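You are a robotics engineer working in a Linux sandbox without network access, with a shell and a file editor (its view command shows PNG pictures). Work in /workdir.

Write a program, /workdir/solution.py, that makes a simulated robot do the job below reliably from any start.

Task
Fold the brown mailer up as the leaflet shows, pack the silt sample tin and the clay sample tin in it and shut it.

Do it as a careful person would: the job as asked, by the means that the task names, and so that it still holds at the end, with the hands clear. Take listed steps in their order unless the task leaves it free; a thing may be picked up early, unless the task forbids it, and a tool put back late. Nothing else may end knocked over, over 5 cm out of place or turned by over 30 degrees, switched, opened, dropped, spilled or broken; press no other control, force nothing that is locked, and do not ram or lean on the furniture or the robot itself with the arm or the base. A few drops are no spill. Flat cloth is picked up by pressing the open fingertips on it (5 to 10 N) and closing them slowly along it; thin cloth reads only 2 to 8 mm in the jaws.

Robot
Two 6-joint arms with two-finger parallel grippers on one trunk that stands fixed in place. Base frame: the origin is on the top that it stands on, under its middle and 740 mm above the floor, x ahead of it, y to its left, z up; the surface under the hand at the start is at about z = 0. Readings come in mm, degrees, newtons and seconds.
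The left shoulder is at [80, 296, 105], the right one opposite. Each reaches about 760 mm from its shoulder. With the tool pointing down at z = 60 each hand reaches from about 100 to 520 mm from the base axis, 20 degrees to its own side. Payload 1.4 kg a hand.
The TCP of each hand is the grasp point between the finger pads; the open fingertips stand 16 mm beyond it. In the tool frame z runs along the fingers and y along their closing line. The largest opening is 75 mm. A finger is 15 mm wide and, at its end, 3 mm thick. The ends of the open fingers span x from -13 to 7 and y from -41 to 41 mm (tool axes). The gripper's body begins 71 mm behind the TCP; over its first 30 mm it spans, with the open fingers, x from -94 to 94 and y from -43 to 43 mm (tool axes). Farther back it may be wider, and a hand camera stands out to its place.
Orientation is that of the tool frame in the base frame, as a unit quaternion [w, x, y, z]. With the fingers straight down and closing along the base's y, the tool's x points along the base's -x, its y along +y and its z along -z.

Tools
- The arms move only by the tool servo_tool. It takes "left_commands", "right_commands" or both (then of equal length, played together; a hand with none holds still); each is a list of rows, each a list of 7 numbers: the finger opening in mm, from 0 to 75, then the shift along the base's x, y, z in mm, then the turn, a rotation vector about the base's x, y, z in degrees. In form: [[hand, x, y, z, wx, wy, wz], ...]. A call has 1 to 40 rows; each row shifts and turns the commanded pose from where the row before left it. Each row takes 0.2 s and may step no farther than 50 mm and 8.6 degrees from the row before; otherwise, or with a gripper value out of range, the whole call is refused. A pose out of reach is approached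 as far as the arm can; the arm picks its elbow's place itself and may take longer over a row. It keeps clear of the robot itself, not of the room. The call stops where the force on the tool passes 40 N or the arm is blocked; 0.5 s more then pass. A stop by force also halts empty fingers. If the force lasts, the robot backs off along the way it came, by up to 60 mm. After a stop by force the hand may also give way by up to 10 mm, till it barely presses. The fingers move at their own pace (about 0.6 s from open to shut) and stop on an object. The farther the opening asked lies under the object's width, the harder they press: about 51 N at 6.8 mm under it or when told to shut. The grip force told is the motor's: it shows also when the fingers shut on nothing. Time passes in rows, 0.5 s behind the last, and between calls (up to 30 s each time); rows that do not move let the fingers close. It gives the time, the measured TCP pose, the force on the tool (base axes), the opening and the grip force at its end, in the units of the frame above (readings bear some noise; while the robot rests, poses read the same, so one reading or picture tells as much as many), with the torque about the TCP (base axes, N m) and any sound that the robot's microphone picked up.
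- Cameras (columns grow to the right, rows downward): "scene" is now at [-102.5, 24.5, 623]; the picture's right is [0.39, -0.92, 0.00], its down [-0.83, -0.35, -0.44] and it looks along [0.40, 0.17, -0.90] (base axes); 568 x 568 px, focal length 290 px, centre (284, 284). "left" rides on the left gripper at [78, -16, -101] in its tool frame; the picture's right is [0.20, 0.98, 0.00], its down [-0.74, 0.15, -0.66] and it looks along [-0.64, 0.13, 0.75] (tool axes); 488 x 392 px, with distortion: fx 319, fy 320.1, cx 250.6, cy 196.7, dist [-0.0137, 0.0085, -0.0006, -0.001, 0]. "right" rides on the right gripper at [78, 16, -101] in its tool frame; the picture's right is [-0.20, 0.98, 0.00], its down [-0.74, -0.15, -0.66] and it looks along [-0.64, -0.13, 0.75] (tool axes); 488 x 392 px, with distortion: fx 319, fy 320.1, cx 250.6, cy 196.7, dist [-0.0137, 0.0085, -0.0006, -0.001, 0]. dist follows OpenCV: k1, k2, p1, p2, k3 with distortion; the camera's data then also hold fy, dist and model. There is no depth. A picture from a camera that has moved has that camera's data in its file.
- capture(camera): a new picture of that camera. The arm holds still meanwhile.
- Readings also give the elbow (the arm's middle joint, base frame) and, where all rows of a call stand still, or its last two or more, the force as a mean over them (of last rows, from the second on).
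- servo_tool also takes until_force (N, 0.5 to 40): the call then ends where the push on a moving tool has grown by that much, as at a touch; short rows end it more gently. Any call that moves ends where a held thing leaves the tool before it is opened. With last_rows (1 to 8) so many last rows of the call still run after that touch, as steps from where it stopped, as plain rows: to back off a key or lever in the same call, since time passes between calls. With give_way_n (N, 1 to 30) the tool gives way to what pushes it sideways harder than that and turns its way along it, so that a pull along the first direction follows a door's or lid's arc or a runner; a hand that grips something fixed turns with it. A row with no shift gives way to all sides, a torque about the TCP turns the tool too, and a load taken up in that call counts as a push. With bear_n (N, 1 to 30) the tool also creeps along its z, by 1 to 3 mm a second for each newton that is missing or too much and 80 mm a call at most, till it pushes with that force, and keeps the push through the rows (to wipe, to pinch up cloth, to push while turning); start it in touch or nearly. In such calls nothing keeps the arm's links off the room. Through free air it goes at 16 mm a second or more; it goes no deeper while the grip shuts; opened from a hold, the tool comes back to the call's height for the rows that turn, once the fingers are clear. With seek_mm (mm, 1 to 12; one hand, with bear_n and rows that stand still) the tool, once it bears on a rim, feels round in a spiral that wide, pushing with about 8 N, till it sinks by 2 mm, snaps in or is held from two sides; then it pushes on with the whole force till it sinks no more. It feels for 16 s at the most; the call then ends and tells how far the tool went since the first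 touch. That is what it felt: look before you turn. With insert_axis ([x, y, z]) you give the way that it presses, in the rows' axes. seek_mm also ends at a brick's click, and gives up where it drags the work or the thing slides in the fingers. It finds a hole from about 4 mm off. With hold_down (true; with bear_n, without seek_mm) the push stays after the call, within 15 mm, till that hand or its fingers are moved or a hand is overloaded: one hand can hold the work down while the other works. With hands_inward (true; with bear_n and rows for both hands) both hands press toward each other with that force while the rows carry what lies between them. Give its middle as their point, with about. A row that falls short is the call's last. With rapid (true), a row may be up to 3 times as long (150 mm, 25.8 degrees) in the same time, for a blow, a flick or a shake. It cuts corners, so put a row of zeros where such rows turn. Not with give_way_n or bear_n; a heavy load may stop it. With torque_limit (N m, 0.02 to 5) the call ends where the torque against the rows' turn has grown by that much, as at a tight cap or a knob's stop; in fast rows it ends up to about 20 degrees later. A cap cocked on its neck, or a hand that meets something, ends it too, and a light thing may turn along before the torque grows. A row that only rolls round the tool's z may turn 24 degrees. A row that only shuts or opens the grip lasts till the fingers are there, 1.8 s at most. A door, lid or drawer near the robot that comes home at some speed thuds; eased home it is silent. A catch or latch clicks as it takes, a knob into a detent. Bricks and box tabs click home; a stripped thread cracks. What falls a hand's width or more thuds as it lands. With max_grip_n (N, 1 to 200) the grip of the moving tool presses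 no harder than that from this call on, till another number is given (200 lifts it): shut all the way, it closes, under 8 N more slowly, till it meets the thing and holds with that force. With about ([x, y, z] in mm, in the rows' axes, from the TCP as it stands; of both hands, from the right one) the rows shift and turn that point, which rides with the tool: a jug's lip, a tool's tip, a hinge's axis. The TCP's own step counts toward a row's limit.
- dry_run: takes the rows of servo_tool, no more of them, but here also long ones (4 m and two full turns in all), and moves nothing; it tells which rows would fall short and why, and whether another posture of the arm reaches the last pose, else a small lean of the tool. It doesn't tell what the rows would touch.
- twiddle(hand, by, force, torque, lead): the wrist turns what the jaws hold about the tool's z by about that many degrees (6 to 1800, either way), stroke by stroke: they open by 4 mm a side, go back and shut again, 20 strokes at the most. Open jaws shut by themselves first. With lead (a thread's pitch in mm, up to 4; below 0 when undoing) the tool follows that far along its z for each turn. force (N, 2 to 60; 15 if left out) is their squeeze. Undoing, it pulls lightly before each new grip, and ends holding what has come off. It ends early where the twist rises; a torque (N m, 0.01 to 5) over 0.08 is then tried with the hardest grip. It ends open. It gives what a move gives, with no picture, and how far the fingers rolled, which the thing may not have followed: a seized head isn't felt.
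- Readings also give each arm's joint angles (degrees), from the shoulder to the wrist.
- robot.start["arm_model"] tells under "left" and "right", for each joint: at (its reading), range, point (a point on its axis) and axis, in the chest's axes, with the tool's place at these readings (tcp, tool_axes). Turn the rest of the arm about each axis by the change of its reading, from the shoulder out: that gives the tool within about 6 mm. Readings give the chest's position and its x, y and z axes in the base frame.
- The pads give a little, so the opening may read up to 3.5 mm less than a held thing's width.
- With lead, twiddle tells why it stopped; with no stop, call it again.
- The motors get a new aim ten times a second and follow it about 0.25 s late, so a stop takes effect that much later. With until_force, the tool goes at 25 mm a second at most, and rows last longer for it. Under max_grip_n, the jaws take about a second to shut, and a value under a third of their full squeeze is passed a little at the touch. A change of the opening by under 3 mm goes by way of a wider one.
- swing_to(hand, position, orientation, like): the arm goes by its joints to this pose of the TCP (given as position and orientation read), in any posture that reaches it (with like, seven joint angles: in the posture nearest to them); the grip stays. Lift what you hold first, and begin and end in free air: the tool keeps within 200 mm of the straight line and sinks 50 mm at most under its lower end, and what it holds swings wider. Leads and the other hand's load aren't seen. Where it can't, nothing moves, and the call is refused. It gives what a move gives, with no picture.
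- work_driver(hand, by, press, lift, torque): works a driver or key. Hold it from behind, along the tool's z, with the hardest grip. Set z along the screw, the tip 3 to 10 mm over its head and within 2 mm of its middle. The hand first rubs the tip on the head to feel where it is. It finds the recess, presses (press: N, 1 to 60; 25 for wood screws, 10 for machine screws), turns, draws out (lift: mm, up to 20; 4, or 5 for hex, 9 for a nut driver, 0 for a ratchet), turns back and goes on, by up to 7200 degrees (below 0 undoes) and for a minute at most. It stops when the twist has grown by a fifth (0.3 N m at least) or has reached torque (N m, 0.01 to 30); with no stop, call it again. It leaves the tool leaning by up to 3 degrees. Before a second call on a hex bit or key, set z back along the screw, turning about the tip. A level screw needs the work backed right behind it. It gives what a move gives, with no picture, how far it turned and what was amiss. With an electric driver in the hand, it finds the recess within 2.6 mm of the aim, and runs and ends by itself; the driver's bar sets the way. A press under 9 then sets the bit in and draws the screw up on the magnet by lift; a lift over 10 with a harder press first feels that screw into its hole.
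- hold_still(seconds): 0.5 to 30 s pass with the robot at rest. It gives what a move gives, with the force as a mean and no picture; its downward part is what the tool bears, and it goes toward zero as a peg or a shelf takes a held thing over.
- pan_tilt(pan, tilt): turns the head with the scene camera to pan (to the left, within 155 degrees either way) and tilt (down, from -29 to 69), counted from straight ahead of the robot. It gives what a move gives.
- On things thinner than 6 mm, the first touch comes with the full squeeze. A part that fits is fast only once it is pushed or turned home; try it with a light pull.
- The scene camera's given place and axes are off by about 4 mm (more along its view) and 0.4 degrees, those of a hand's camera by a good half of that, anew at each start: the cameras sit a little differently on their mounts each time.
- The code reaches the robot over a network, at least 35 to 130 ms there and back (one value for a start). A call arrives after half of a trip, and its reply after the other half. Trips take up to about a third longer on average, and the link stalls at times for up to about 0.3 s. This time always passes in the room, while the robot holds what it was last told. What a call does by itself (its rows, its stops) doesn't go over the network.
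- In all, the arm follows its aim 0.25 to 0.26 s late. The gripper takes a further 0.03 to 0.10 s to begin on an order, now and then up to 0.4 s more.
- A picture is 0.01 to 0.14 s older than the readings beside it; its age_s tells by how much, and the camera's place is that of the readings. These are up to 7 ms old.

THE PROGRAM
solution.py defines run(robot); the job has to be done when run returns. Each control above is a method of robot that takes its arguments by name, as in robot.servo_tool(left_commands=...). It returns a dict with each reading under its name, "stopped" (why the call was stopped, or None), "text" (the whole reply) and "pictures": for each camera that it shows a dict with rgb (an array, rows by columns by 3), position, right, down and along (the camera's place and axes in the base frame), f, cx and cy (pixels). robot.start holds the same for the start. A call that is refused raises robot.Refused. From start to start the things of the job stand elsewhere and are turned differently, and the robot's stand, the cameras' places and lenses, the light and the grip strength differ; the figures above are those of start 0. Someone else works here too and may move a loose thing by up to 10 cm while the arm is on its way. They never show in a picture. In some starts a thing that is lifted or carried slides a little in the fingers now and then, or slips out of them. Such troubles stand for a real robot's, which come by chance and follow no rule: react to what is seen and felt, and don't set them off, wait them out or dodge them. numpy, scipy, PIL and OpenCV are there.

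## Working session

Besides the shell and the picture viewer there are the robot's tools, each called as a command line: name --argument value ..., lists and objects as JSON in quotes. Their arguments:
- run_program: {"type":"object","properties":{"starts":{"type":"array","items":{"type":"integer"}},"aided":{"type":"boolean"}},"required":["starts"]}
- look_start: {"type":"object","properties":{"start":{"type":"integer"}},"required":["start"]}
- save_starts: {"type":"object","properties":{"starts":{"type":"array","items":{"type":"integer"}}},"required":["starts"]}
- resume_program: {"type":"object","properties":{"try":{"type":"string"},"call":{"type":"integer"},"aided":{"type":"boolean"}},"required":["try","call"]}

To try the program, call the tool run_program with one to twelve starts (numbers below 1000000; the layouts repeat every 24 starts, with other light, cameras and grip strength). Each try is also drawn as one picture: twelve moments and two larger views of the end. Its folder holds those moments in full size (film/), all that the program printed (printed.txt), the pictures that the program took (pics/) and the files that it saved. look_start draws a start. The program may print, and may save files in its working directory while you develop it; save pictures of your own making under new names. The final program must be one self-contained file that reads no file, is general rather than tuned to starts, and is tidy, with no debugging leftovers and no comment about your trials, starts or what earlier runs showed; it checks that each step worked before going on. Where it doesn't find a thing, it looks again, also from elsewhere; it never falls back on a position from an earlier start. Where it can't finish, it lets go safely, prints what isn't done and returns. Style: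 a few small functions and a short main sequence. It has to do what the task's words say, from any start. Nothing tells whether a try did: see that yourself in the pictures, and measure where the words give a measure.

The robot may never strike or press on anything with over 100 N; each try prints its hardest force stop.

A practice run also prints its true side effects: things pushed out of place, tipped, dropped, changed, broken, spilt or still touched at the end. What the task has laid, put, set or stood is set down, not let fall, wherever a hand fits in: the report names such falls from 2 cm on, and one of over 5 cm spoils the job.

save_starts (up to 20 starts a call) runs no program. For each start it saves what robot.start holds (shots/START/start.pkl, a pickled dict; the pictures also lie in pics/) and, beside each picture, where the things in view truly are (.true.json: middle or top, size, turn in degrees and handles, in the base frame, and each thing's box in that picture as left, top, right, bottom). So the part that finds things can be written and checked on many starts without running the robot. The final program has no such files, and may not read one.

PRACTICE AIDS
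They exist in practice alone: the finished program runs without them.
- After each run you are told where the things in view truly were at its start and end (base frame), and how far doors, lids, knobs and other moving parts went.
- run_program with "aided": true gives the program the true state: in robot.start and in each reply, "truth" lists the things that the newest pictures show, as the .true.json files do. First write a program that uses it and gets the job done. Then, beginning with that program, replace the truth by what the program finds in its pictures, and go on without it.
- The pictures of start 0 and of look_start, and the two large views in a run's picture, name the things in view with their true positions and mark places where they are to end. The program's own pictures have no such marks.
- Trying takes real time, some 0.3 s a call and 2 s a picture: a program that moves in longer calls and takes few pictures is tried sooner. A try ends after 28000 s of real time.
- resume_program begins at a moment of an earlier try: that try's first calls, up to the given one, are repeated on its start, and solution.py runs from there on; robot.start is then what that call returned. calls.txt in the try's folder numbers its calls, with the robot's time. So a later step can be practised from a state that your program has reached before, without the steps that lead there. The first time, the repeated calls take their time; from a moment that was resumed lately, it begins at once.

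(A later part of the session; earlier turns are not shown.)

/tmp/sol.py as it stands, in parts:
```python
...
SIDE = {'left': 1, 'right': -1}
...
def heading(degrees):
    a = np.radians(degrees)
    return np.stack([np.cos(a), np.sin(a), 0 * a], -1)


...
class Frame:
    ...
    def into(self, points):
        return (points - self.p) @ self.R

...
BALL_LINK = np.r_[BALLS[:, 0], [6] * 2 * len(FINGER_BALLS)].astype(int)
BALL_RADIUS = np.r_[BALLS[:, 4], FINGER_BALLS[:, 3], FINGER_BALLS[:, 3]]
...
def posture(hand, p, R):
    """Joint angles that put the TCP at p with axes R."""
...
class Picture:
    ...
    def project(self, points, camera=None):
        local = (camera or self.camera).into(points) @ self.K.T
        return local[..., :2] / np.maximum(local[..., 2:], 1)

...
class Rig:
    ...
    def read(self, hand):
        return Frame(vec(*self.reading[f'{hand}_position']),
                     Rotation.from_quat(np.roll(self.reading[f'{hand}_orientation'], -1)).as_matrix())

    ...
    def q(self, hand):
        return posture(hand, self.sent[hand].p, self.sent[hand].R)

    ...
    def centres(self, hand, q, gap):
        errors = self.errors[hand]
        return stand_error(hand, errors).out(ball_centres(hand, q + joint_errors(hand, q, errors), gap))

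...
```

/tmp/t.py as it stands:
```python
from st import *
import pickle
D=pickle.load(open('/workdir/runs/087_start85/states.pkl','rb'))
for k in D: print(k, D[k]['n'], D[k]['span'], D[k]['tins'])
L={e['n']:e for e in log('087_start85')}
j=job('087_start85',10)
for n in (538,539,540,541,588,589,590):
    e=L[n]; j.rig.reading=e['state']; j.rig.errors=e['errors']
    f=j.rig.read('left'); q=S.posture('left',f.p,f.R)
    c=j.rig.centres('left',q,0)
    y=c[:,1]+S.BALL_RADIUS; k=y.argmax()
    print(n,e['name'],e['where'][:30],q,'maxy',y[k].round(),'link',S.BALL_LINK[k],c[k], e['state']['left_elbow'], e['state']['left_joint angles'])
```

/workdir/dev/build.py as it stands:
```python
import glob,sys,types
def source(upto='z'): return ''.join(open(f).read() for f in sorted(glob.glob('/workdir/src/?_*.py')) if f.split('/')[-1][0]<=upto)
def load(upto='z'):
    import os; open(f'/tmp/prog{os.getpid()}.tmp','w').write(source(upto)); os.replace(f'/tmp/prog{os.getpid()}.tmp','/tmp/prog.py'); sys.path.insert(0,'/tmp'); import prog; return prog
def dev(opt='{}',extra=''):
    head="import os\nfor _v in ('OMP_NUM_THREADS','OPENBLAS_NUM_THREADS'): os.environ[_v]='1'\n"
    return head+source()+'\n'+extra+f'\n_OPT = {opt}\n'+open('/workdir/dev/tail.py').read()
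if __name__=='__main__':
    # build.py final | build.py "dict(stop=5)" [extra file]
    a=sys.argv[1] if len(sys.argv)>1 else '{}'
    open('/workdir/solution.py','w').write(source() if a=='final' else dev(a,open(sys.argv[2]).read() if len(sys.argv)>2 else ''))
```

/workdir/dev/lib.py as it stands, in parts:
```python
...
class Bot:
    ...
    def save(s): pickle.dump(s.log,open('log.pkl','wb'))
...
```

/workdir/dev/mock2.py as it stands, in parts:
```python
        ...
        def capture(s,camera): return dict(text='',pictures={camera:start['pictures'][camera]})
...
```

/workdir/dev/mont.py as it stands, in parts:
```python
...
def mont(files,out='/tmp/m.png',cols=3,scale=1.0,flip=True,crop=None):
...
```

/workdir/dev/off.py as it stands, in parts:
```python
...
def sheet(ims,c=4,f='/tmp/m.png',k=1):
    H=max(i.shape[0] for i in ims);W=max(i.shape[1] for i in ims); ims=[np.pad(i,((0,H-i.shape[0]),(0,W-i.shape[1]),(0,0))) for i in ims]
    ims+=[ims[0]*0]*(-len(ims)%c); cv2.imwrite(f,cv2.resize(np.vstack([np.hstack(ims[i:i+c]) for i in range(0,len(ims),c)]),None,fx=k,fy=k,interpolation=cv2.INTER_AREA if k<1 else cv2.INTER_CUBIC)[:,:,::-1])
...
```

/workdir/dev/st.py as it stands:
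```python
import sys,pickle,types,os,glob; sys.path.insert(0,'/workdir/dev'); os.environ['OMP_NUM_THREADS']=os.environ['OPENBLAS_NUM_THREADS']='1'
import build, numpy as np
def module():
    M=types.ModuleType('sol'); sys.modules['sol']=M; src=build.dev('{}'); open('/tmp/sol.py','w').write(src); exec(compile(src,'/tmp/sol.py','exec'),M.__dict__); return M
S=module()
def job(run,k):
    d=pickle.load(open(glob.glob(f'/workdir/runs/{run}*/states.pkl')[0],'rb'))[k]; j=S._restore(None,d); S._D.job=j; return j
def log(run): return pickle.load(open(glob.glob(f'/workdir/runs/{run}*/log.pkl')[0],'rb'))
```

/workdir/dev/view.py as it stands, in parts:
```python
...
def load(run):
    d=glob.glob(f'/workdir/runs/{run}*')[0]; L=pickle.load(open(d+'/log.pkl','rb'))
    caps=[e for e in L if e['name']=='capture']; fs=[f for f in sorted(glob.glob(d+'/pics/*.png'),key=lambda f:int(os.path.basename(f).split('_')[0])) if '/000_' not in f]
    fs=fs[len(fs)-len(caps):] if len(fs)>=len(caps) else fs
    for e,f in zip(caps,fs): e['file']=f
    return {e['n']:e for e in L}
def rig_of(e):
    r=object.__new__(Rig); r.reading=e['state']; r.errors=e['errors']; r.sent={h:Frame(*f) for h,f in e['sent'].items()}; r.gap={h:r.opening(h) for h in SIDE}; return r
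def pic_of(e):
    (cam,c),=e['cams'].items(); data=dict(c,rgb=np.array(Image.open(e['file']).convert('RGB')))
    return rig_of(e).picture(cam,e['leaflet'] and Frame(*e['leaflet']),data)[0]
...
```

```bash
cd /workdir/dev; export PYTHONPATH=/workdir/dev; python3 /tmp/t.py; sed -n 110,206p ../src/a_geometry.py; ls ../runs/087_start85
```

```text
BALLS = np.array(
    [(0, 0, 0, 0, 45), (0, 12, 0, 38, 54)] + [(1, 0, 0, z, 38) for z in (50, 100, 150, 200)] + [(1, 0, 0, 264, 50)]
    + [(2, -50, 0, 10, 42)] + [(2, -60, 0, z, 33) for z in (60, 110, 160, 205)]
    + [(3, 0, 0, 0, 47), (3, -20, 0, 36, 37), (3, -66, 0, 72, 46), (4, 0, 0, -8, 32), (4, 0, 0, 30, 30)]
    + [(6, -44, 0, -102, 30)] + [(6, x, y, -72, 17) for x in (-80, -45, -10) for y in (-28, 0, 28)]
    + [(6, 85, -17, -109, 19), (6, 55, -13, -108, 11), (6, 30, -10, -108, 11), (6, 5, -8, -108, 11)], float)
FINGER_BALLS = np.array([(1, 1, 11, 6), (-3, 2, 1, 9), (-3, 4, -14, 10), (-19, 4, -13, 9), (-5, 7, -33, 12),
                         (-28, 7, -31, 12), (-7, 11, -51, 14), (-42, 11, -49, 14)], float)
BALL_LINK = np.r_[BALLS[:, 0], [6] * 2 * len(FINGER_BALLS)].astype(int)
BALL_RADIUS = np.r_[BALLS[:, 4], FINGER_BALLS[:, 3], FINGER_BALLS[:, 3]]
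STAND = np.array([(-9, 0, 28, 56), (-14, 0, 84, 41)] + [(8 - z * .27, 0, z, 27) for z in range(125, 600, 35)], float)
PLATES = np.array([(58, y, z) for y in (-370, -230, 230, 370) for z in (10, 48)], float)


def arm_base(hand):
    return vec(60, 300 * SIDE[hand], 0)


def chain(hand, q):
    """Places of the six joints and the TCP, the links' axes and the joints' axes, for any array of postures."""
    s, q = SIDE[hand], np.asarray(q, float) - [0, 0, 0, 0, 90, 0]
    local = np.array([-s * Z, Y, Y, Y, -s * X, -s * Z])
    R = [rot(local[0], q[..., 0])]
    for j in range(1, 6):
        R.append(R[-1] @ rot(local[j], q[..., j]))
    R = np.stack(R, -3)
    steps = apply(R, LINKS)
    points = arm_base(hand) + 64 * Z + np.cumsum(np.insert(steps, 0, 0, axis=-2), -2)
    return points, R, apply(R, local)


def tool_frame(hand, q):
    points, R, _ = chain(hand, q)
    return Frame(points[..., 6, :], R[..., 5, :, :])


def posture(hand, p, R):
    """Joint angles that put the TCP at p with axes R."""
    s, upper, fore = SIDE[hand], norm(LINKS[1]), norm(LINKS[2])
    wrist = p - R @ LINKS[5] - arm_base(hand)
    yaw = bearing(wrist)
    R = rot(Z, -yaw) @ R
    bend = np.degrees(np.arcsin(np.clip(-R[..., 1, 2], -1, 1)))
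    pitch = (np.degrees(np.arctan2(R[..., 0, 2], R[..., 2, 2])) + 45) % 360 - 45
    roll = bearing((rot(X, -bend) @ rot(Y, -pitch) @ R)[..., 0])
    r = norm(wrist[..., :2]) - 20 - 73.5 * np.sin(np.radians(pitch))
    z = wrist[..., 2] - 105 - 73.5 * np.cos(np.radians(pitch))
    stretch = (r * r + z * z - upper ** 2 - fore ** 2) / (2 * upper * fore)
    knee = np.arccos(np.clip(stretch, -1, 1))
    shoulder = np.degrees(np.arctan2(r, z) - np.arctan2(fore * np.sin(knee), upper + fore * np.cos(knee)))
    elbow = np.degrees(knee + np.arctan2(60, 245))
    return np.stack([-s * yaw, shoulder, elbow, pitch - shoulder - elbow, 90 - s * bend, -s * roll], -1)


def spare(q):
    """How many degrees the joints keep from their limits, and from bringing the wrist over the arm's base."""
    out = np.sin(np.radians(np.cumsum(q[..., 1:4], -1) - [0, 13.8, 0])) @ [264, 252, 73.5] + 20
    return np.minimum(np.minimum(q - LIMITS[0], LIMITS[1] - q).min(-1), (out - 45) / 4)


def ball_centres(hand, q, gap):
    points, R, _ = chain(hand, q)
    finger = FINGER_BALLS[:, :3] + Y * gap / 2
    local = np.r_[BALLS[:, 1:4], finger, finger * [1, -1, 1]] * [1, SIDE[hand], 1]
    return points[..., BALL_LINK, :] + apply(R[..., np.minimum(BALL_LINK, 5), :, :], local)


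def weight_torques(hand, q):
    points, R, axes = chain(hand, q)
    torques = np.zeros(np.shape(q))
    for link, middle, mass in MASSES:
        lever = (points[..., link, :] + R[..., link, :, :] @ middle)[..., None, :] - points[..., :6, :]
        torques += (np.cross(lever, -Z * mass * 9.81e-3) * axes).sum(-1) * (np.arange(6) <= link)
    return torques


# An arm's errors: joint offsets (6), sag per N m (4), shift and tilt of its base (5), its camera's mount (6).
ARM_ERROR_MEAN = np.r_[[0] * 6, .1, .1, .6, .6, [0] * 11]
ARM_ERROR_SPREAD = np.r_[[3] * 6, .1, .1, .3, .5, 8, 8, 8, 1, 1, 2, 2, 2, .3, .3, .3]
ARM_HEIGHT_ERROR = np.eye(21)[12]
HEAD_ERROR_SPREAD = vec(3, 3, 5, .4, .4, .4)


def joint_errors(hand, q, errors):
    return errors[:6] + np.r_[0, errors[6:10], 0] * weight_torques(hand, q)


def stand_error(hand, errors):
    return nudged(np.r_[arm_base(hand) + errors[10:13], errors[13:15], 0]) @ Frame(-arm_base(hand), np.eye(3))


def true_tool(hand, reading, errors):
    """Where the tool truly is when it reads so."""
    q = posture(hand, reading.p, reading.R)
    return stand_error(hand, errors) @ tool_frame(hand, q + joint_errors(hand, q, errors))


calls.txt
film
film.png
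log.pkl
pics
printed.txt
solution.py
states.pkl
trace.txtTraceback (most recent call last):
  File "/tmp/t.py", line 1, in <module>
    from st import *
  File "/workdir/dev/st.py", line 5, in <module>
    S=module()
  File "/workdir/dev/st.py", line 4, in module
    M=types.ModuleType('sol'); sys.modules['sol']=M; src=build.dev('{}'); open('/tmp/sol.py','w').write(src); exec(compile(src,'/tmp/sol.py','exec'),M.__dict__); return M
                                                                                                              ~~~~^^^^^^^^^^^^^^^^^^^^^^^^^^^^^^^^^^^^^^^^^^^^^^
  File "/tmp/sol.py", line 14, in <module>
    import cv2
ModuleNotFoundError: No module named 'cv2'
```

```bash
cd /workdir/dev; echo $PYTHONPATH; cp /tmp/t.py ./tt.py; python3 tt.py; grep -o "pressed on[^,;]*\|[a-z ]*wall[xy][+-][^,;]*" ../runs/087_start85/*.txt | sort | uniq -c | head
```

```text
0 0 {'left': (505, 535), 'right': (505, 535)} []
1 8 {'left': array([505., 535.]), 'right': array([666., 535.])} [array([ 85., 115.,   0.]), array([  50., -483.,    0.])]
2 82 {'left': array([505., 535.]), 'right': array([666., 535.])} [array([ 85., 115.,   0.]), array([  50., -483.,    0.])]
3 97 {'left': array([505., 535.]), 'right': array([666., 535.])} [array([214., 377.,   0.]), array([  49., -479.,    0.])]
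4 97 {'left': array([505., 535.]), 'right': array([666., 535.])} [array([214., 377.,   0.]), array([  49., -479.,    0.])]
5 236 {'left': array([505., 535.]), 'right': array([666., 535.])} [array([214., 377.,   0.]), array([  49., -479.,    0.])]
6 311 {'left': array([505., 535.]), 'right': array([666., 535.])} [array([214., 377.,   0.]), array([  49., -479.,    0.])]
7 355 {'left': array([505., 535.]), 'right': array([666., 535.])} [array([214., 377.,   0.]), array([  49., -479.,    0.])]
8 414 {'left': array([505., 535.]), 'right': array([666., 535.])} [array([214., 377.,   0.]), array([  49., -479.,    0.])]
9 448 {'left': array([505., 535.]), 'right': array([666., 535.])} [array([214., 377.,   0.]), array([  49., -479.,    0.])]
10 521 {'left': array([505., 535.]), 'right': array([666., 535.])} [array([214., 377.,   0.]), array([  49., -479.,    0.])]
11 575 {'left': array([505., 535.]), 'right': array([666., 535.])} [array([214., 377.,   0.]), array([  49., -479.,    0.])]
538 servo_tool stroke<play_stroke<fold_ears<p [ 46.6 -40.  154.2  27.9  70.7 -76.3] maxy 466.0 link 1 [-65.1 415.6 298. ] [-43.1, 409.1, 307.0] [46.5, -39.9, 0.0, 154.1, 27.9, 70.7, -76.3]
539 dry_run first_blocked<travel<reach<app [ 46.6 -40.  154.2  27.9  70.7 -76.3] maxy 466.0 link 1 [-65.1 415.6 298. ] [-43.1, 409.1, 307.0] [46.5, -39.9, 0.0, 154.1, 27.9, 70.7, -76.3]
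540 servo_tool travel<reach<approach<play_str [ 48.  -40.  155.1  29.5  71.7 -74.8] maxy 468.0 link 1 [-62.5 418.3 297.8] [-40.2, 410.9, 307.0] [47.9, -40.0, 0.0, 155.0, 29.5, 71.6, -74.8]
541 servo_tool let_go<withdraw<persist [ 46.8 -40.2 153.7  33.   70.4 -75.1] maxy 467.0 link 1 [-65.1 416.6 297.3] [-42.9, 409.9, 306.9] [46.9, -40.2, 0.0, 153.7, 33.0, 70.4, -75.1]
588 capture picture<picture<look<approach< [ 12.3 -14.6  94.1  72.4  90.   -0. ] maxy 364.0 link 1 [-10.4 314.5 353.5] [14.0, 310.0, 360.0] [12.3, -14.7, 0.0, 94.2, 72.4, 90.0, 0.0]
589 dry_run first_blocked<travel<reach<app [ 12.3 -14.6  94.1  72.4  90.   -0. ] maxy 364.0 link 1 [-10.4 314.5 353.5] [14.0, 310.0, 360.0] [12.3, -14.7, 0.0, 94.2, 72.4, 90.0, 0.0]
590 servo_tool travel<reach<approach<take_hol [ 37.8 -43.7 101.4  52.2  97.2  48.3] maxy 459.0 link 2 [-106.6  417.   332.4] [-68.0, 400.0, 295.9] [38.0, -43.8, 0.0, 101.4, 52.2, 97.4, 48.4]
```

```bash
cd /workdir/dev; ls ../shots/13 ../shots/13/pics ../runs/087_start85/pics | head -40; cat > tt.py <<'E'
from st import *
L={e['n']:e for e in log('087_start85')}
j=job('087_start85',10)
for n in (538,540,541,590):
    e=L[n]; j.rig.reading=e['state']; j.rig.errors=e['errors']
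    f=j.rig.read('left'); q=S.posture('left',f.p,f.R)
    c=j.rig.centres('left',q,0)
    print(n, c[6:9].tolist().__repr__()[:0], c[6],c[7],c[8],[ (a,round((c@S.heading(a)+S.BALL_RADIUS).max())) for a in (90,105,120,135,150,165,180)])
# all postures: max reach per heading
for a in (90,105,120,135,150,165,180):
    v=[]
    for n,e in L.items():
        j.rig.reading=e['state']; j.rig.errors=e['errors']
        f=j.rig.read('left'); q=S.posture('left',f.p,f.R); c=j.rig.centres('left',q,0)
        v.append((round((c@S.heading(a)+S.BALL_RADIUS).max()),n))
    print(a,sorted(v)[::-1][:10])
E
python3 tt.py
```

```text
../runs/087_start85/pics:
000_left.json
000_left.png
000_right.json
000_right.png
000_scene.json
000_scene.png
009_scene.json
009_scene.png
010_scene.json
010_scene.png
011_scene.json
011_scene.png
014_left.json
014_left.png
018_left.json
018_left.png
021_left.json
021_left.png
025_left.json
025_left.png
028_left.json
028_left.png
031_left.json
031_left.png
034_left.json
034_left.png
039_scene.json
039_scene.png
040_scene.json
040_scene.png
041_scene.json
041_scene.png
044_right.json
044_right.png
048_right.json
048_right.png
051_right.json
051_right.png
055_right.json
538  [-65.1 415.6 298. ] [-45.9 393.7 339.9] [-11.4 357.7 329.2] [(90, 466), (105, 468), (120, 442), (135, 390), (150, 314), (165, 220), (180, 115)]
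540  [-62.5 418.3 297.8] [-43.5 395.5 339.3] [-10.  358.8 327.8] [(90, 468), (105, 470), (120, 444), (135, 390), (150, 313), (165, 219), (180, 112)]
541  [-65.1 416.6 297.3] [-46.4 394.9 339.5] [-12.  358.7 329.4] [(90, 467), (105, 469), (120, 443), (135, 391), (150, 315), (165, 221), (180, 115)]
590  [-90.7 406.3 285.1] [-106.6  417.   332.4] [-78.5 394.1 368.2] [(90, 459), (105, 472), (120, 456), (135, 412), (150, 343), (165, 253), (180, 149)]
90 [(471, 564), (471, 563), (471, 562), (468, 540), (467, 541), (466, 543), (466, 542), (466, 539), (466, 538), (459, 592)]
105 [(472, 592), (472, 591), (472, 590), (470, 540), (469, 543), (469, 542), (469, 541), (468, 539), (468, 538), (458, 564)]
120 [(456, 592), (456, 591), (456, 590), (444, 540), (443, 543), (443, 542), (443, 541), (442, 539), (442, 538), (418, 564)]
135 [(412, 592), (412, 591), (412, 590), (391, 541), (390, 543), (390, 542), (390, 540), (390, 539), (390, 538), (369, 535)]
150 [(343, 590), (342, 592), (342, 591), (315, 541), (314, 543), (314, 542), (314, 539), (314, 538), (313, 540), (308, 535)]
165 [(253, 590), (252, 592), (252, 591), (229, 535), (229, 534), (221, 543), (221, 542), (221, 541), (220, 539), (220, 538)]
180 [(149, 590), (148, 592), (148, 591), (143, 32), (143, 31), (143, 30), (143, 29), (143, 28), (143, 27), (143, 26)]
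```

View /workdir/runs/087_start85/film.png

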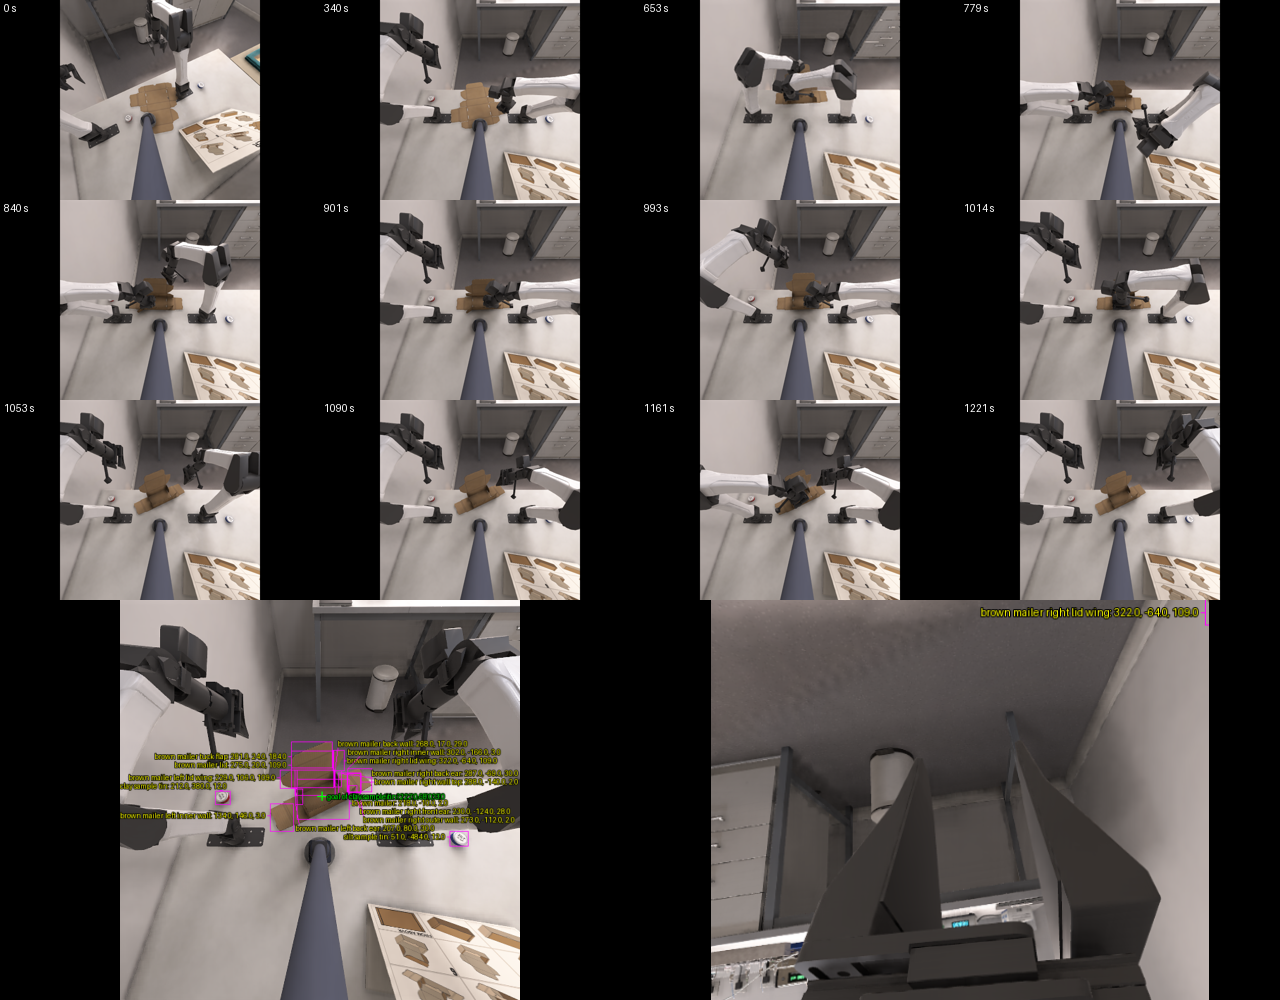

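```bash
cd /workdir/dev; cat > tt.py <<'E'
from view import *
L=load('087_start85')
e=[e for e in L.values() if e['name']=='capture' and 'scene' in e['cams']][3]
pic=pic_of(e); im=np.array(Image.open(e['file']).convert('RGB')); im=cv2.resize(im,None,fx=2,fy=2,interpolation=cv2.INTER_CUBIC)
for y,c in ((450,(255,0,0)),(500,(0,255,0)),(550,(0,0,255))):
    for z in (0,-740):
        P=pic.project(np.array([(x,y,z) for x in range(-300,1500,50)],float))*2
        for p in P: cv2.circle(im,tuple(int(v) for v in p),2,c,-1)
Image.fromarray(im).save('/tmp/m.png')
E
python3 tt.py; cat ../runs/087_start85/printed.txt | cut -c1-250 | head -20
```

```text
trouble 9 490 Trouble('the right back ear panel does not stay folded') ['fold_ears:1835', 'check:1671'] front=93 back=88 lfea=-34 lbea=-13 rfea=26 rbea=9 rwi=-5 @174,37,-89
trouble 10 540 Trouble('stopped in row 2 (left hand): the arm was blocked (forearm on something outside); the commanded pose is now the ['fold_ears:1827', 'play_stroke:1675', 'approach:976'] front=90 back=72 lfea=-34 lbea=90 rfea=26 rbea=92 rwi=-5 @1
trouble 11 590 Trouble('stopped in row 10 (left hand): the arm was blocked (forearm on something outside); the commanded pose is now th ['lock_side:1873', 'roll_side_in:1854', 'take_hold:1772'] front=90 back=82 lfea=91 lbea=90 lwa=2 rfea=27 rbea=92 r
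trouble 11 611 Trouble('an arm fell short') ['lock_side:1873', 'roll_side_in:1857', 'stroke:983'] front=91 back=82 lfea=91 lbea=90 rfea=27 rbea=92 rwi=-5 @222,-4,-62
trouble 11 645 Trouble('the right side wall is not heard to lock') ['lock_side:1873', 'roll_side_in:1866'] front=91 back=82 lfea=91 lbea=90 rfea=27 rbea=92 rwi=-6 @221,-7,-62
trouble 11 677 Trouble('the right side wall is not heard to lock') ['lock_side:1873', 'roll_side_in:1866'] front=91 back=84 lfea=91 lbea=90 rfea=25 rbea=92 rwi=-6 @218,-10,-62
FAILED 11 Trouble(Trouble('the right side wall is not heard to lock')) ['persist:1976'] front=91 back=84 lfea=91 lbea=90 rfea=25 rbea=92 rwi=-6 @218,-10,-62
```

View /tmp/m.png

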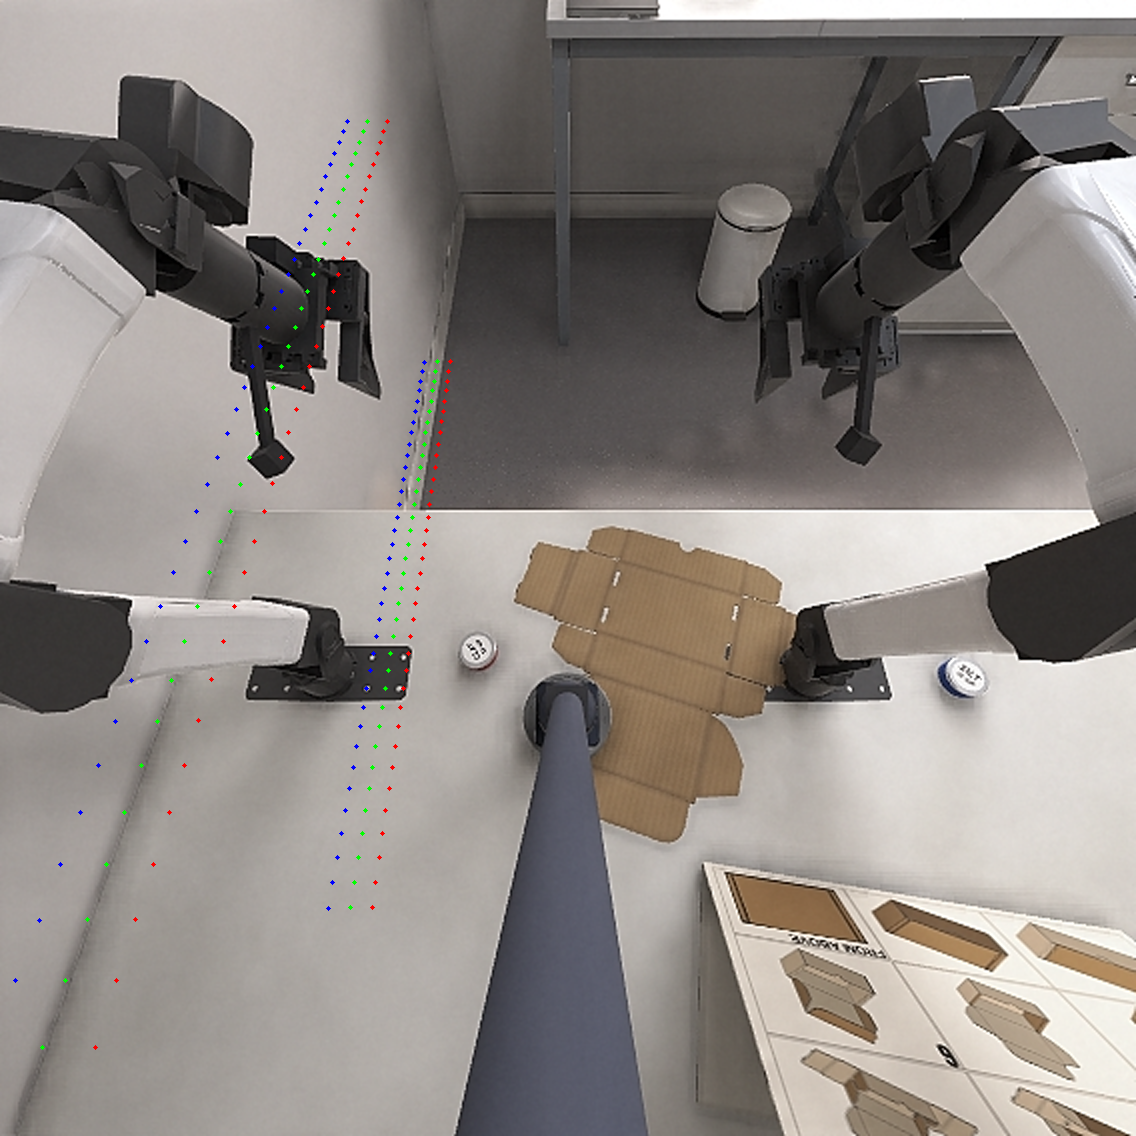

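```bash
cd /workdir; cat > /tmp/pan.py <<'E'
def run(robot):
    for pan, tilt in ((90, 40), (130, 40), (-90, 40), (-130, 40)):
        robot.pan_tilt(pan=pan, tilt=tilt); robot.capture(camera='scene')
E
cp /tmp/pan.py solution.py; cat dev/build.py; cat dev/mont.py | head -20; cat dev/off.py | head -40
```

```text
import glob,sys,types
def source(upto='z'): return ''.join(open(f).read() for f in sorted(glob.glob('/workdir/src/?_*.py')) if f.split('/')[-1][0]<=upto)
def load(upto='z'):
    import os; open(f'/tmp/prog{os.getpid()}.tmp','w').write(source(upto)); os.replace(f'/tmp/prog{os.getpid()}.tmp','/tmp/prog.py'); sys.path.insert(0,'/tmp'); import prog; return prog
def dev(opt='{}',extra=''):
    head="import os\nfor _v in ('OMP_NUM_THREADS','OPENBLAS_NUM_THREADS'): os.environ[_v]='1'\n"
    return head+source()+'\n'+extra+f'\n_OPT = {opt}\n'+open('/workdir/dev/tail.py').read()
if __name__=='__main__':
    # build.py final | build.py "dict(stop=5)" [extra file]
    a=sys.argv[1] if len(sys.argv)>1 else '{}'
    open('/workdir/solution.py','w').write(source() if a=='final' else dev(a,open(sys.argv[2]).read() if len(sys.argv)>2 else ''))
import sys,glob
from PIL import Image,ImageDraw
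def mont(files,out='/tmp/m.png',cols=3,scale=1.0,flip=True,crop=None):
    ims=[]
    for f in files:
        im=Image.open(f).convert('RGB')
        if flip and ('left' in f or 'right' in f): im=im.rotate(180)
        elif crop: im=im.crop(crop)
        im=im.resize((int(im.width*scale),int(im.height*scale)),Image.LANCZOS); ImageDraw.Draw(im).text((3,3),f.split('/')[-1],fill=(255,0,0)); ims.append(im)
    w=max(i.width for i in ims);h=max(i.height for i in ims); cols=min(cols,len(ims))
    M=Image.new('RGB',(w*cols,h*((len(ims)+cols-1)//cols)))
    for k,im in enumerate(ims): M.paste(im,(w*(k%cols),h*(k//cols)))
    M.save(out)
def last(): return sorted(glob.glob('/workdir/runs/*'),key=lambda s:int(s.split('/')[-1].split('_')[0]))[-1]
if __name__=='__main__':
    import argparse
    a=argparse.ArgumentParser(); a.add_argument('-r',default=None); a.add_argument('-c',type=int,default=3); a.add_argument('-s',type=float,default=1); a.add_argument('-p',default='*'); a.add_argument('-i',default=None); a.add_argument('-k',default=None); a.add_argument('-o',default='/tmp/m.png')
    a=a.parse_args(); d=glob.glob(f'/workdir/runs/{a.r}_*')[0] if a.r else last()
    fs=[f for f in sorted(glob.glob(f'{d}/pics/{a.p}.png')) if '/000_' not in f]
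    if a.i: fs=eval(f'fs[{a.i}]') if ':' in a.i else [fs[int(k)] for k in a.i.split(',')]
import sys,pickle,json,time,glob; sys.path.insert(0,'/workdir/dev')
import build; P=build.load(); from prog import *
import cam as C, kin
np.set_printoptions(precision=1,suppress=True,linewidth=200)
def six(j): return np.delete(np.array(j,float),2)
def reading(st,h): return Frame(vec(*st[h+'_position']),kin.q2R(st[h+'_orientation']))
E0={'left':ARM_ERROR_MEAN*1.,'right':ARM_ERROR_MEAN*1.,'scene':np.zeros(6)}
def balls(r,errors=E0):
    B=[]
    for h in SIDE:
        t=true_tool(h,reading(r,h),errors[h]); B.append(np.c_[ball_centres(h,posture(h,t.p,t.R)[0],r[h+'_finger_gap']),BALL_RADIUS*1.1+4])
    return np.r_[B[0],B[1],STAND]
def picture(e,errors=E0,leaf=None):
    pic=Picture(e['c']); n=pic.camera; t=reading(e['state'],e['cam']) if e['cam']!='scene' else None
    pic.camera=true_camera(e['cam'],n,t,errors); pic.hide(balls(e['state'],errors),leaf); return pic,n,t
def draw(pic,e=None,m=None):
    im=np.clip(pic.rgb*200,0,255).astype(np.uint8); im[pic.clear<.5]//=2
    if m:
        for s in m.solids(): cv2.polylines(im,[np.round(pic.project(s[1])*8).astype(np.int32)],True,(0,200,255),1,cv2.LINE_AA,3)
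    if e:
        for p in e.pixels: cv2.circle(im,(int(p[0]+.5),int(p[1]+.5)),1,(0,255,0),-1)
    return im
def sheet(ims,c=4,f='/tmp/m.png',k=1):
    H=max(i.shape[0] for i in ims);W=max(i.shape[1] for i in ims); ims=[np.pad(i,((0,H-i.shape[0]),(0,W-i.shape[1]),(0,0))) for i in ims]
    ims+=[ims[0]*0]*(-len(ims)%c); cv2.imwrite(f,cv2.resize(np.vstack([np.hstack(ims[i:i+c]) for i in range(0,len(ims),c)]),None,fx=k,fy=k,interpolation=cv2.INTER_AREA if k<1 else cv2.INTER_CUBIC)[:,:,::-1])
NAMES={'front wall':'front','back wall':'back','lid':'lid','tuck flap':'flap'}
for h in SIDE: NAMES.update({f'{h} front ear':f'{h} front ear',f'{h} back ear':f'{h} back ear',f'{h} lid wing':f'{h} wing',f'{h} outer wall':f'{h} wall',f'{h} wall top':f'{h} rim',f'{h} inner wall':f'{h} lining'})
def true_mailer(known):
    t=known['brown mailer']; return Mailer(dict(x=t['centre'][0],y=t['centre'][1],yaw=t['yaw'],**{NAMES[k]:v['now'] for k,v in known.items() if k in NAMES}))
```

run_program --starts '[85,77]' --aided true

```text
start 85: the program ran to its end; ended at 7 s after 8 calls; force stops 0; side effects: pressed on kit ledge with the arm or base; picture: runs/088_start85/film.png
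truly, at the start (base frame, mm): brown mailer middle [139.0, -136.0, 2.0], turned 72.0 degrees; silt sample tin middle [51.0, -484.0, 12.0], turned -137.0 degrees; brown mailer inside top [135.0, -135.0, 3.0], turned 72.0 degrees; clay sample tin middle [84.0, 113.0, 12.0], turned 32.0 degrees; brown mailer left front ear middle [181.0, -264.0, 2.0], turned to -0.0 degrees (shut 90.0, open 0.0); brown mailer front wall middle [216.0, -161.0, 2.0], turned to 0.0 degrees (shut 90.0, open 0.0); brown mailer right front ear middle [249.0, -58.0, 2.0], turned to -0.0 degrees (shut 90.0, open 0.0); brown mailer left outer wall middle [102.0, -246.0, 2.0], turned to -0.0 degrees (shut 90.0, open 0.0); brown mailer left wall top middle [93.0, -275.0, 2.0], turned to 0.0 degrees (shut 90.0, open 0.0); brown mailer left inner wall middle [83.0, -304.0, 2.0], turned to 0.0 degrees (shut 90.0, open 0.0); brown mailer right inner wall middle [194.0, 33.0, 2.0], turned to 0.0 degrees (shut 90.0, open 0.0); brown mailer right outer wall middle [175.0, -26.0, 2.0], turned to -0.0 degrees (shut 90.0, open 0.0); brown mailer right wall top middle [184.0, 4.0, 2.0], turned to 0.0 degrees (shut 90.0, open 0.0); brown mailer left back ear middle [29.0, -214.0, 2.0], turned to 0.0 degrees (shut 90.0, open 0.0); brown mailer back wall middle [61.0, -110.0, 2.0], turned to -0.0 degrees (shut 90.0, open 0.0); brown mailer right back ear middle [96.0, -8.0, 2.0], turned to 0.0 degrees (shut 90.0, open 0.0)
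truly, at the end (base frame, mm): brown mailer middle [139.0, -136.0, 2.0], turned 72.0 degrees; silt sample tin middle [51.0, -484.0, 12.0], turned -137.0 degrees; brown mailer inside top [135.0, -135.0, 3.0], turned 72.0 degrees; clay sample tin middle [84.0, 113.0, 12.0], turned 32.0 degrees; brown mailer left front ear middle [181.0, -264.0, 2.0], turned to -0.0 degrees (shut 90.0, open 0.0); brown mailer front wall middle [216.0, -161.0, 2.0], turned to 0.0 degrees (shut 90.0, open 0.0); brown mailer right front ear middle [249.0, -58.0, 2.0], turned to -0.0 degrees (shut 90.0, open 0.0); brown mailer left outer wall middle [102.0, -246.0, 2.0], turned to -0.0 degrees (shut 90.0, open 0.0); brown mailer left wall top middle [93.0, -275.0, 2.0], turned to 0.0 degrees (shut 90.0, open 0.0); brown mailer right inner wall middle [194.0, 33.0, 2.0], turned to 0.0 degrees (shut 90.0, open 0.0); brown mailer right outer wall middle [175.0, -26.0, 2.0], turned to -0.0 degrees (shut 90.0, open 0.0); brown mailer right wall top middle [184.0, 4.0, 2.0], turned to 0.0 degrees (shut 90.0, open 0.0); brown mailer left back ear middle [29.0, -214.0, 2.0], turned to 0.0 degrees (shut 90.0, open 0.0); brown mailer back wall middle [61.0, -110.0, 2.0], turned to -0.0 degrees (shut 90.0, open 0.0); brown mailer right back ear middle [96.0, -8.0, 2.0], turned to 0.0 degrees (shut 90.0, open 0.0)
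truly, parts that move: brown mailer left front ear turns from 90 (shut) to 0 (open) degrees: -0 at the start, -0 to -0 on the way, -0 at the end; brown mailer front wall turns from 90 (shut) to 0 (open) degrees: 0 at the start, 0 to 0 on the way, 0 at the end; brown mailer right front ear turns from 90 (shut) to 0 (open) degrees: -0 at the start, -0 to -0 on the way, -0 at the end; brown mailer left outer wall turns from 90 (shut) to 0 (open) degrees: -0 at the start, -0 to -0 on the way, -0 at the end; brown mailer left wall top turns from 90 (shut) to 0 (open) degrees: 0 at the start, 0 to 0 on the way, 0 at the end; brown mailer left inner wall turns from 90 (shut) to 0 (open) degrees: 0 at the start, 0 to 0 on the way, 0 at the end; brown mailer right inner wall turns from 90 (shut) to 0 (open) degrees: 0 at the start, 0 to 0 on the way, 0 at the end; brown mailer right outer wall turns from 90 (shut) to 0 (open) degrees: -0 at the start, -0 to -0 on the way, -0 at the end

start 77: the program ran to its end; ended at 10 s after 8 calls; force stops 0; side effects: none; picture: runs/088_start77/film.png
truly, at the start (base frame, mm): brown mailer middle [248.0, -348.0, 2.0], turned -75.0 degrees; silt sample tin middle [40.0, 87.0, 12.0], turned 22.0 degrees; brown mailer inside top [251.0, -347.0, 3.0], turned -75.0 degrees; clay sample tin middle [434.0, -499.0, 12.0], turned -161.0 degrees; brown mailer right front ear middle [198.0, -473.0, 2.0], turned to -0.0 degrees (shut 90.0, open 0.0); brown mailer right wall top middle [286.0, -490.0, 2.0], turned to 0.0 degrees (shut 90.0, open 0.0); brown mailer right inner wall middle [293.0, -519.0, 2.0], turned to 0.0 degrees (shut 90.0, open 0.0); brown mailer right outer wall middle [278.0, -460.0, 2.0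], turned to -0.0 degrees (shut 90.0, open 0.0); brown mailer front wall middle [169.0, -369.0, 2.0], turned to 0.0 degrees (shut 90.0, open 0.0); brown mailer right back ear middle [353.0, -432.0, 2.0], turned to 0.0 degrees (shut 90.0, open 0.0); brown mailer back wall middle [326.0, -327.0, 2.0], turned to -0.0 degrees (shut 90.0, open 0.0); brown mailer left front ear middle [142.0, -264.0, 2.0], turned to -0.0 degrees (shut 90.0, open 0.0); brown mailer right lid wing middle [429.0, -400.0, 2.0], turned to 0.0 degrees (shut 90.0, open 0.0); brown mailer left outer wall middle [218.0, -236.0, 2.0], turned to -0.0 degrees (shut 90.0, open 0.0); mailer leaflet middle [543.0, -94.0, 133.0], turned -51.0 degrees; brown mailer left wall top middle [210.0, -206.0, 2.0], turned to 0.0 degrees (shut 90.0, open 0.0)
truly, at the end (base frame, mm): brown mailer middle [248.0, -348.0, 2.0], turned -75.0 degrees; clay sample tin middle [434.0, -499.0, 12.0], turned -161.0 degrees; brown mailer right front ear middle [198.0, -473.0, 2.0], turned to -0.0 degrees (shut 90.0, open 0.0); brown mailer right wall top middle [286.0, -490.0, 2.0], turned to 0.0 degrees (shut 90.0, open 0.0); brown mailer right inner wall middle [293.0, -519.0, 2.0], turned to 0.0 degrees (shut 90.0, open 0.0); brown mailer right outer wall middle [278.0, -460.0, 2.0], turned to -0.0 degrees (shut 90.0, open 0.0); brown mailer front wall middle [169.0, -369.0, 2.0], turned to 0.0 degrees (shut 90.0, open 0.0); brown mailer back wall middle [326.0, -327.0, 2.0], turned to -0.0 degrees (shut 90.0, open 0.0); mailer leaflet middle [543.0, -94.0, 133.0], turned -51.0 degrees; brown mailer lid middle [404.0, -306.0, 2.0], turned to -0.0 degrees (shut 90.0, open 0.0)
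truly, parts that move: brown mailer right front ear turns from 90 (shut) to 0 (open) degrees: -0 at the start, -0 to -0 on the way, -0 at the end; brown mailer right wall top turns from 90 (shut) to 0 (open) degrees: 0 at the start, 0 to 0 on the way, 0 at the end; brown mailer right inner wall turns from 90 (shut) to 0 (open) degrees: 0 at the start, 0 to 0 on the way, 0 at the end; brown mailer right outer wall turns from 90 (shut) to 0 (open) degrees: -0 at the start, -0 to -0 on the way, -0 at the end; brown mailer front wall turns from 90 (shut) to 0 (open) degrees: 0 at the start, 0 to 0 on the way, 0 at the end; brown mailer right back ear turns from 90 (shut) to 0 (open) degrees: 0 at the start, 0 to 0 on the way, 0 at the end; brown mailer back wall turns from 90 (shut) to 0 (open) degrees: -0 at the start, -0 to -0 on the way, -0 at the end; brown mailer left front ear turns from 90 (shut) to 0 (open) degrees: -0 at the start, -0 to -0 on the way, -0 at the end
```

```bash
cd /workdir/dev; python3 -c "
from mont import *
mont([f for r in ('085','077') for f in sorted(glob.glob('/workdir/runs/088_start%d/pics/*scene.png'%int(r)))[1:]],cols=4,scale=.75)"; cat ../runs/088_start85/calls.txt | cut -c1-300;  grep -l "kit ledge" ../runs/*/*.txt | head
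```

```text
1 1.9 s pan_tilt
2 2.1 s capture
3 3.1 s pan_tilt
4 3.2 s capture
5 5.3 s pan_tilt
6 5.4 s capture
7 6.4 s pan_tilt
8 6.5 s capture
```

View /tmp/m.png

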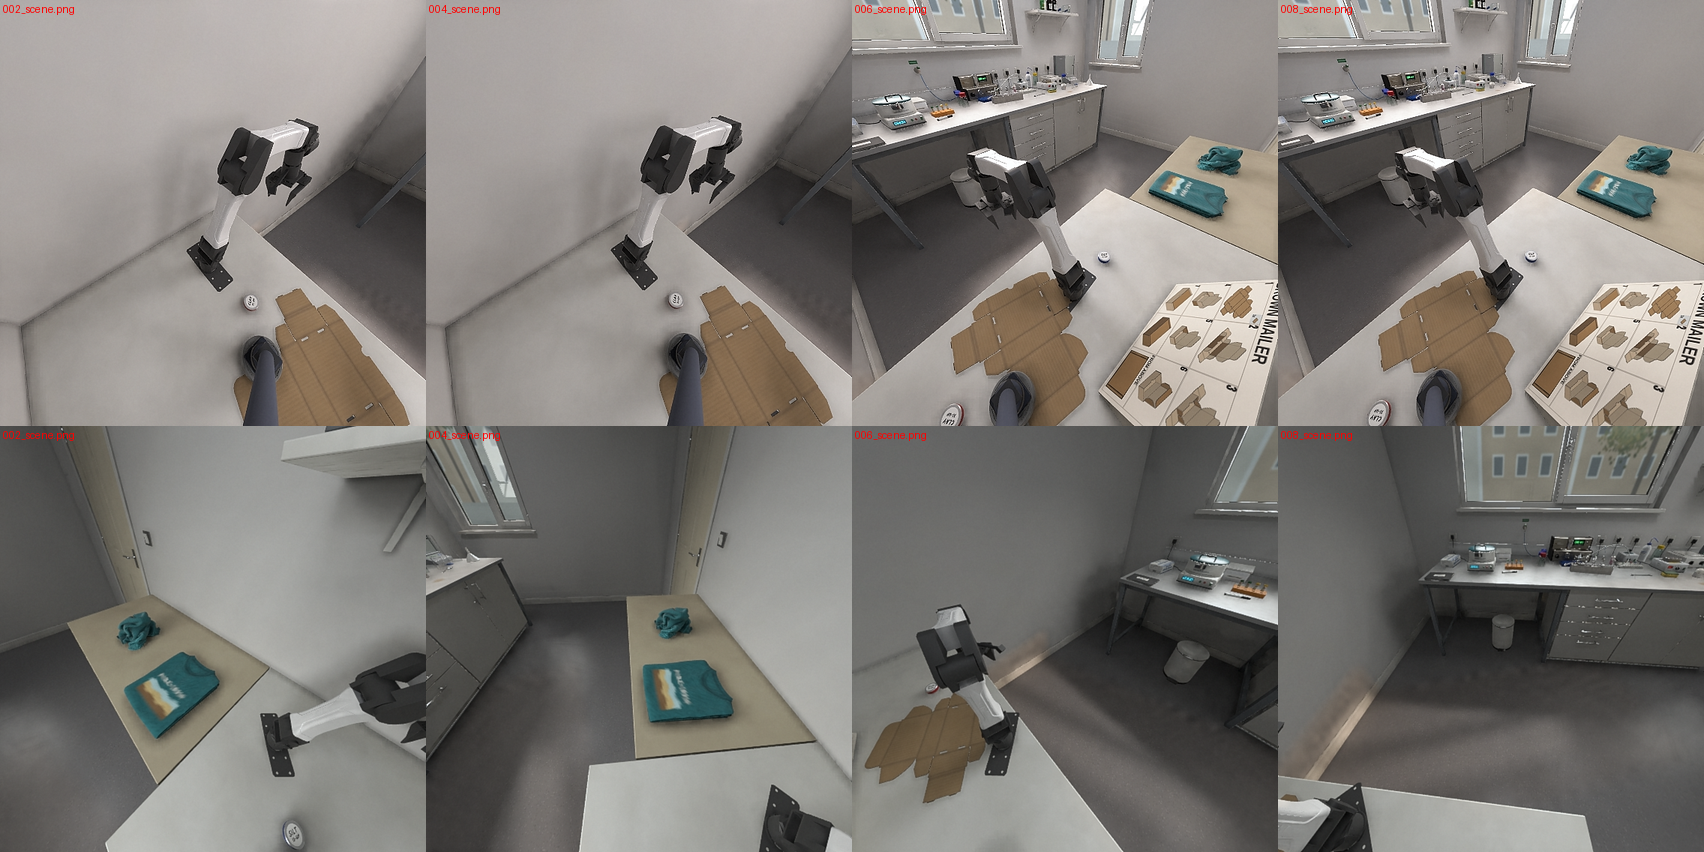

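```bash
cd /workdir/dev; python3 -c "
import json,glob,numpy as np
for f in sorted(glob.glob('/workdir/runs/088_start85/pics/*scene.json')):
    d=json.load(open(f)); a=d.get('along') or d; print(f[-14:], d.get('position'), np.degrees(np.arctan2(a[1],a[0])).round())
import pickle
print([(s, pickle.load(open(f'/workdir/shots/{s}/start.pkl','rb')).get('head pan, tilt')) for s in sorted(__import__('os').listdir('/workdir/shots'),key=int)])
"; cat > tt.py <<'E'
from view import *
L=load('087_start85')
ims=[]
caps=[e for e in L.values() if e['name']=='capture' and 'scene' in e['cams']]
def elb(e,h): return e['state'][h+'_elbow']
good=[]
for e in caps:
    for h in SIDE:
        pic=None
        if abs(elb(e,h)[1])<270: good.append((e['n'],h,elb(e,h)))
print(good[::3])
for n in (good[0][0],good[len(good)//3][0],good[2*len(good)//3][0],good[-1][0]):
    e=L[n]; pic=pic_of(e); r=rig_of(e); im=cv2.resize(np.array(Image.open(e['file']).convert('RGB')),None,fx=1.5,fy=1.5,interpolation=cv2.INTER_CUBIC)
    for h in SIDE:
        c=r.centres(h,r.q(h),0)
        for p,rad,l in zip(c,BALL_RADIUS,BALL_LINK):
            if l in (1,2):
                d=pic.camera.into(p)[2]; u=pic.project(p)*1.5
                cv2.circle(im,(int(u[0]),int(u[1])),int(1.5*290*rad/d),(255,0,0) if l==1 else (0,200,0),1)
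    ims.append(im[:600])
sheet(ims,2)
E
python3 tt.py
```

```text
000_scene.json [-110.6, -27.1, 618.1] -29.0
002_scene.json [-111.4, 60.8, 640.4] 51.0
004_scene.json [-110.8, 59.8, 640.0] 50.0
006_scene.json [-105.8, -63.5, 649.8] -49.0
008_scene.json [-105.3, -62.8, 649.4] -49.0
[('0', [23.0, 63.9]), ('1', [27.1, 61.2]), ('2', [-21.9, 68.8]), ('3', [18.3, 68.8]), ('4', [28.2, 68.8]), ('5', [-20.7, 62.2]), ('6', [14.4, 63.3]), ('7', [24.3, 62.8]), ('8', [26.1, 68.8]), ('9', [24.8, 66.3]), ('10', [-16.4, 68.8]), ('11', [-28.3, 58.2]), ('12', [-22.0, 55.3]), ('13', [-30.8, 68.8]), ('14', [22.1, 55.6]), ('15', [-10.8, 56.8]), ('16', [19.2, 68.8]), ('17', [-11.5, 63.1]), ('18', [-3.5, 57.3]), ('19', [5.0, 68.8]), ('20', [21.0, 58.4]), ('21', [-33.0, 53.3]), ('22', [-48.4, 59.7]), ('23', [13.6, 65.9])]
[(100, 'right', [85.1, -225.9, 363.1]), (134, 'right', [88.1, -267.1, 367.9]), (158, 'right', [99.0, -124.0, 314.8]), (337, 'right', [106.1, -264.8, 366.2]), (372, 'left', [159.9, 205.8, 341.7]), (393, 'left', [169.1, 197.1, 333.7]), (403, 'right', [71.3, -189.9, 353.0]), (438, 'right', [154.8, -267.1, 355.9]), (530, 'left', [174.0, 223.0, 341.0])]
```

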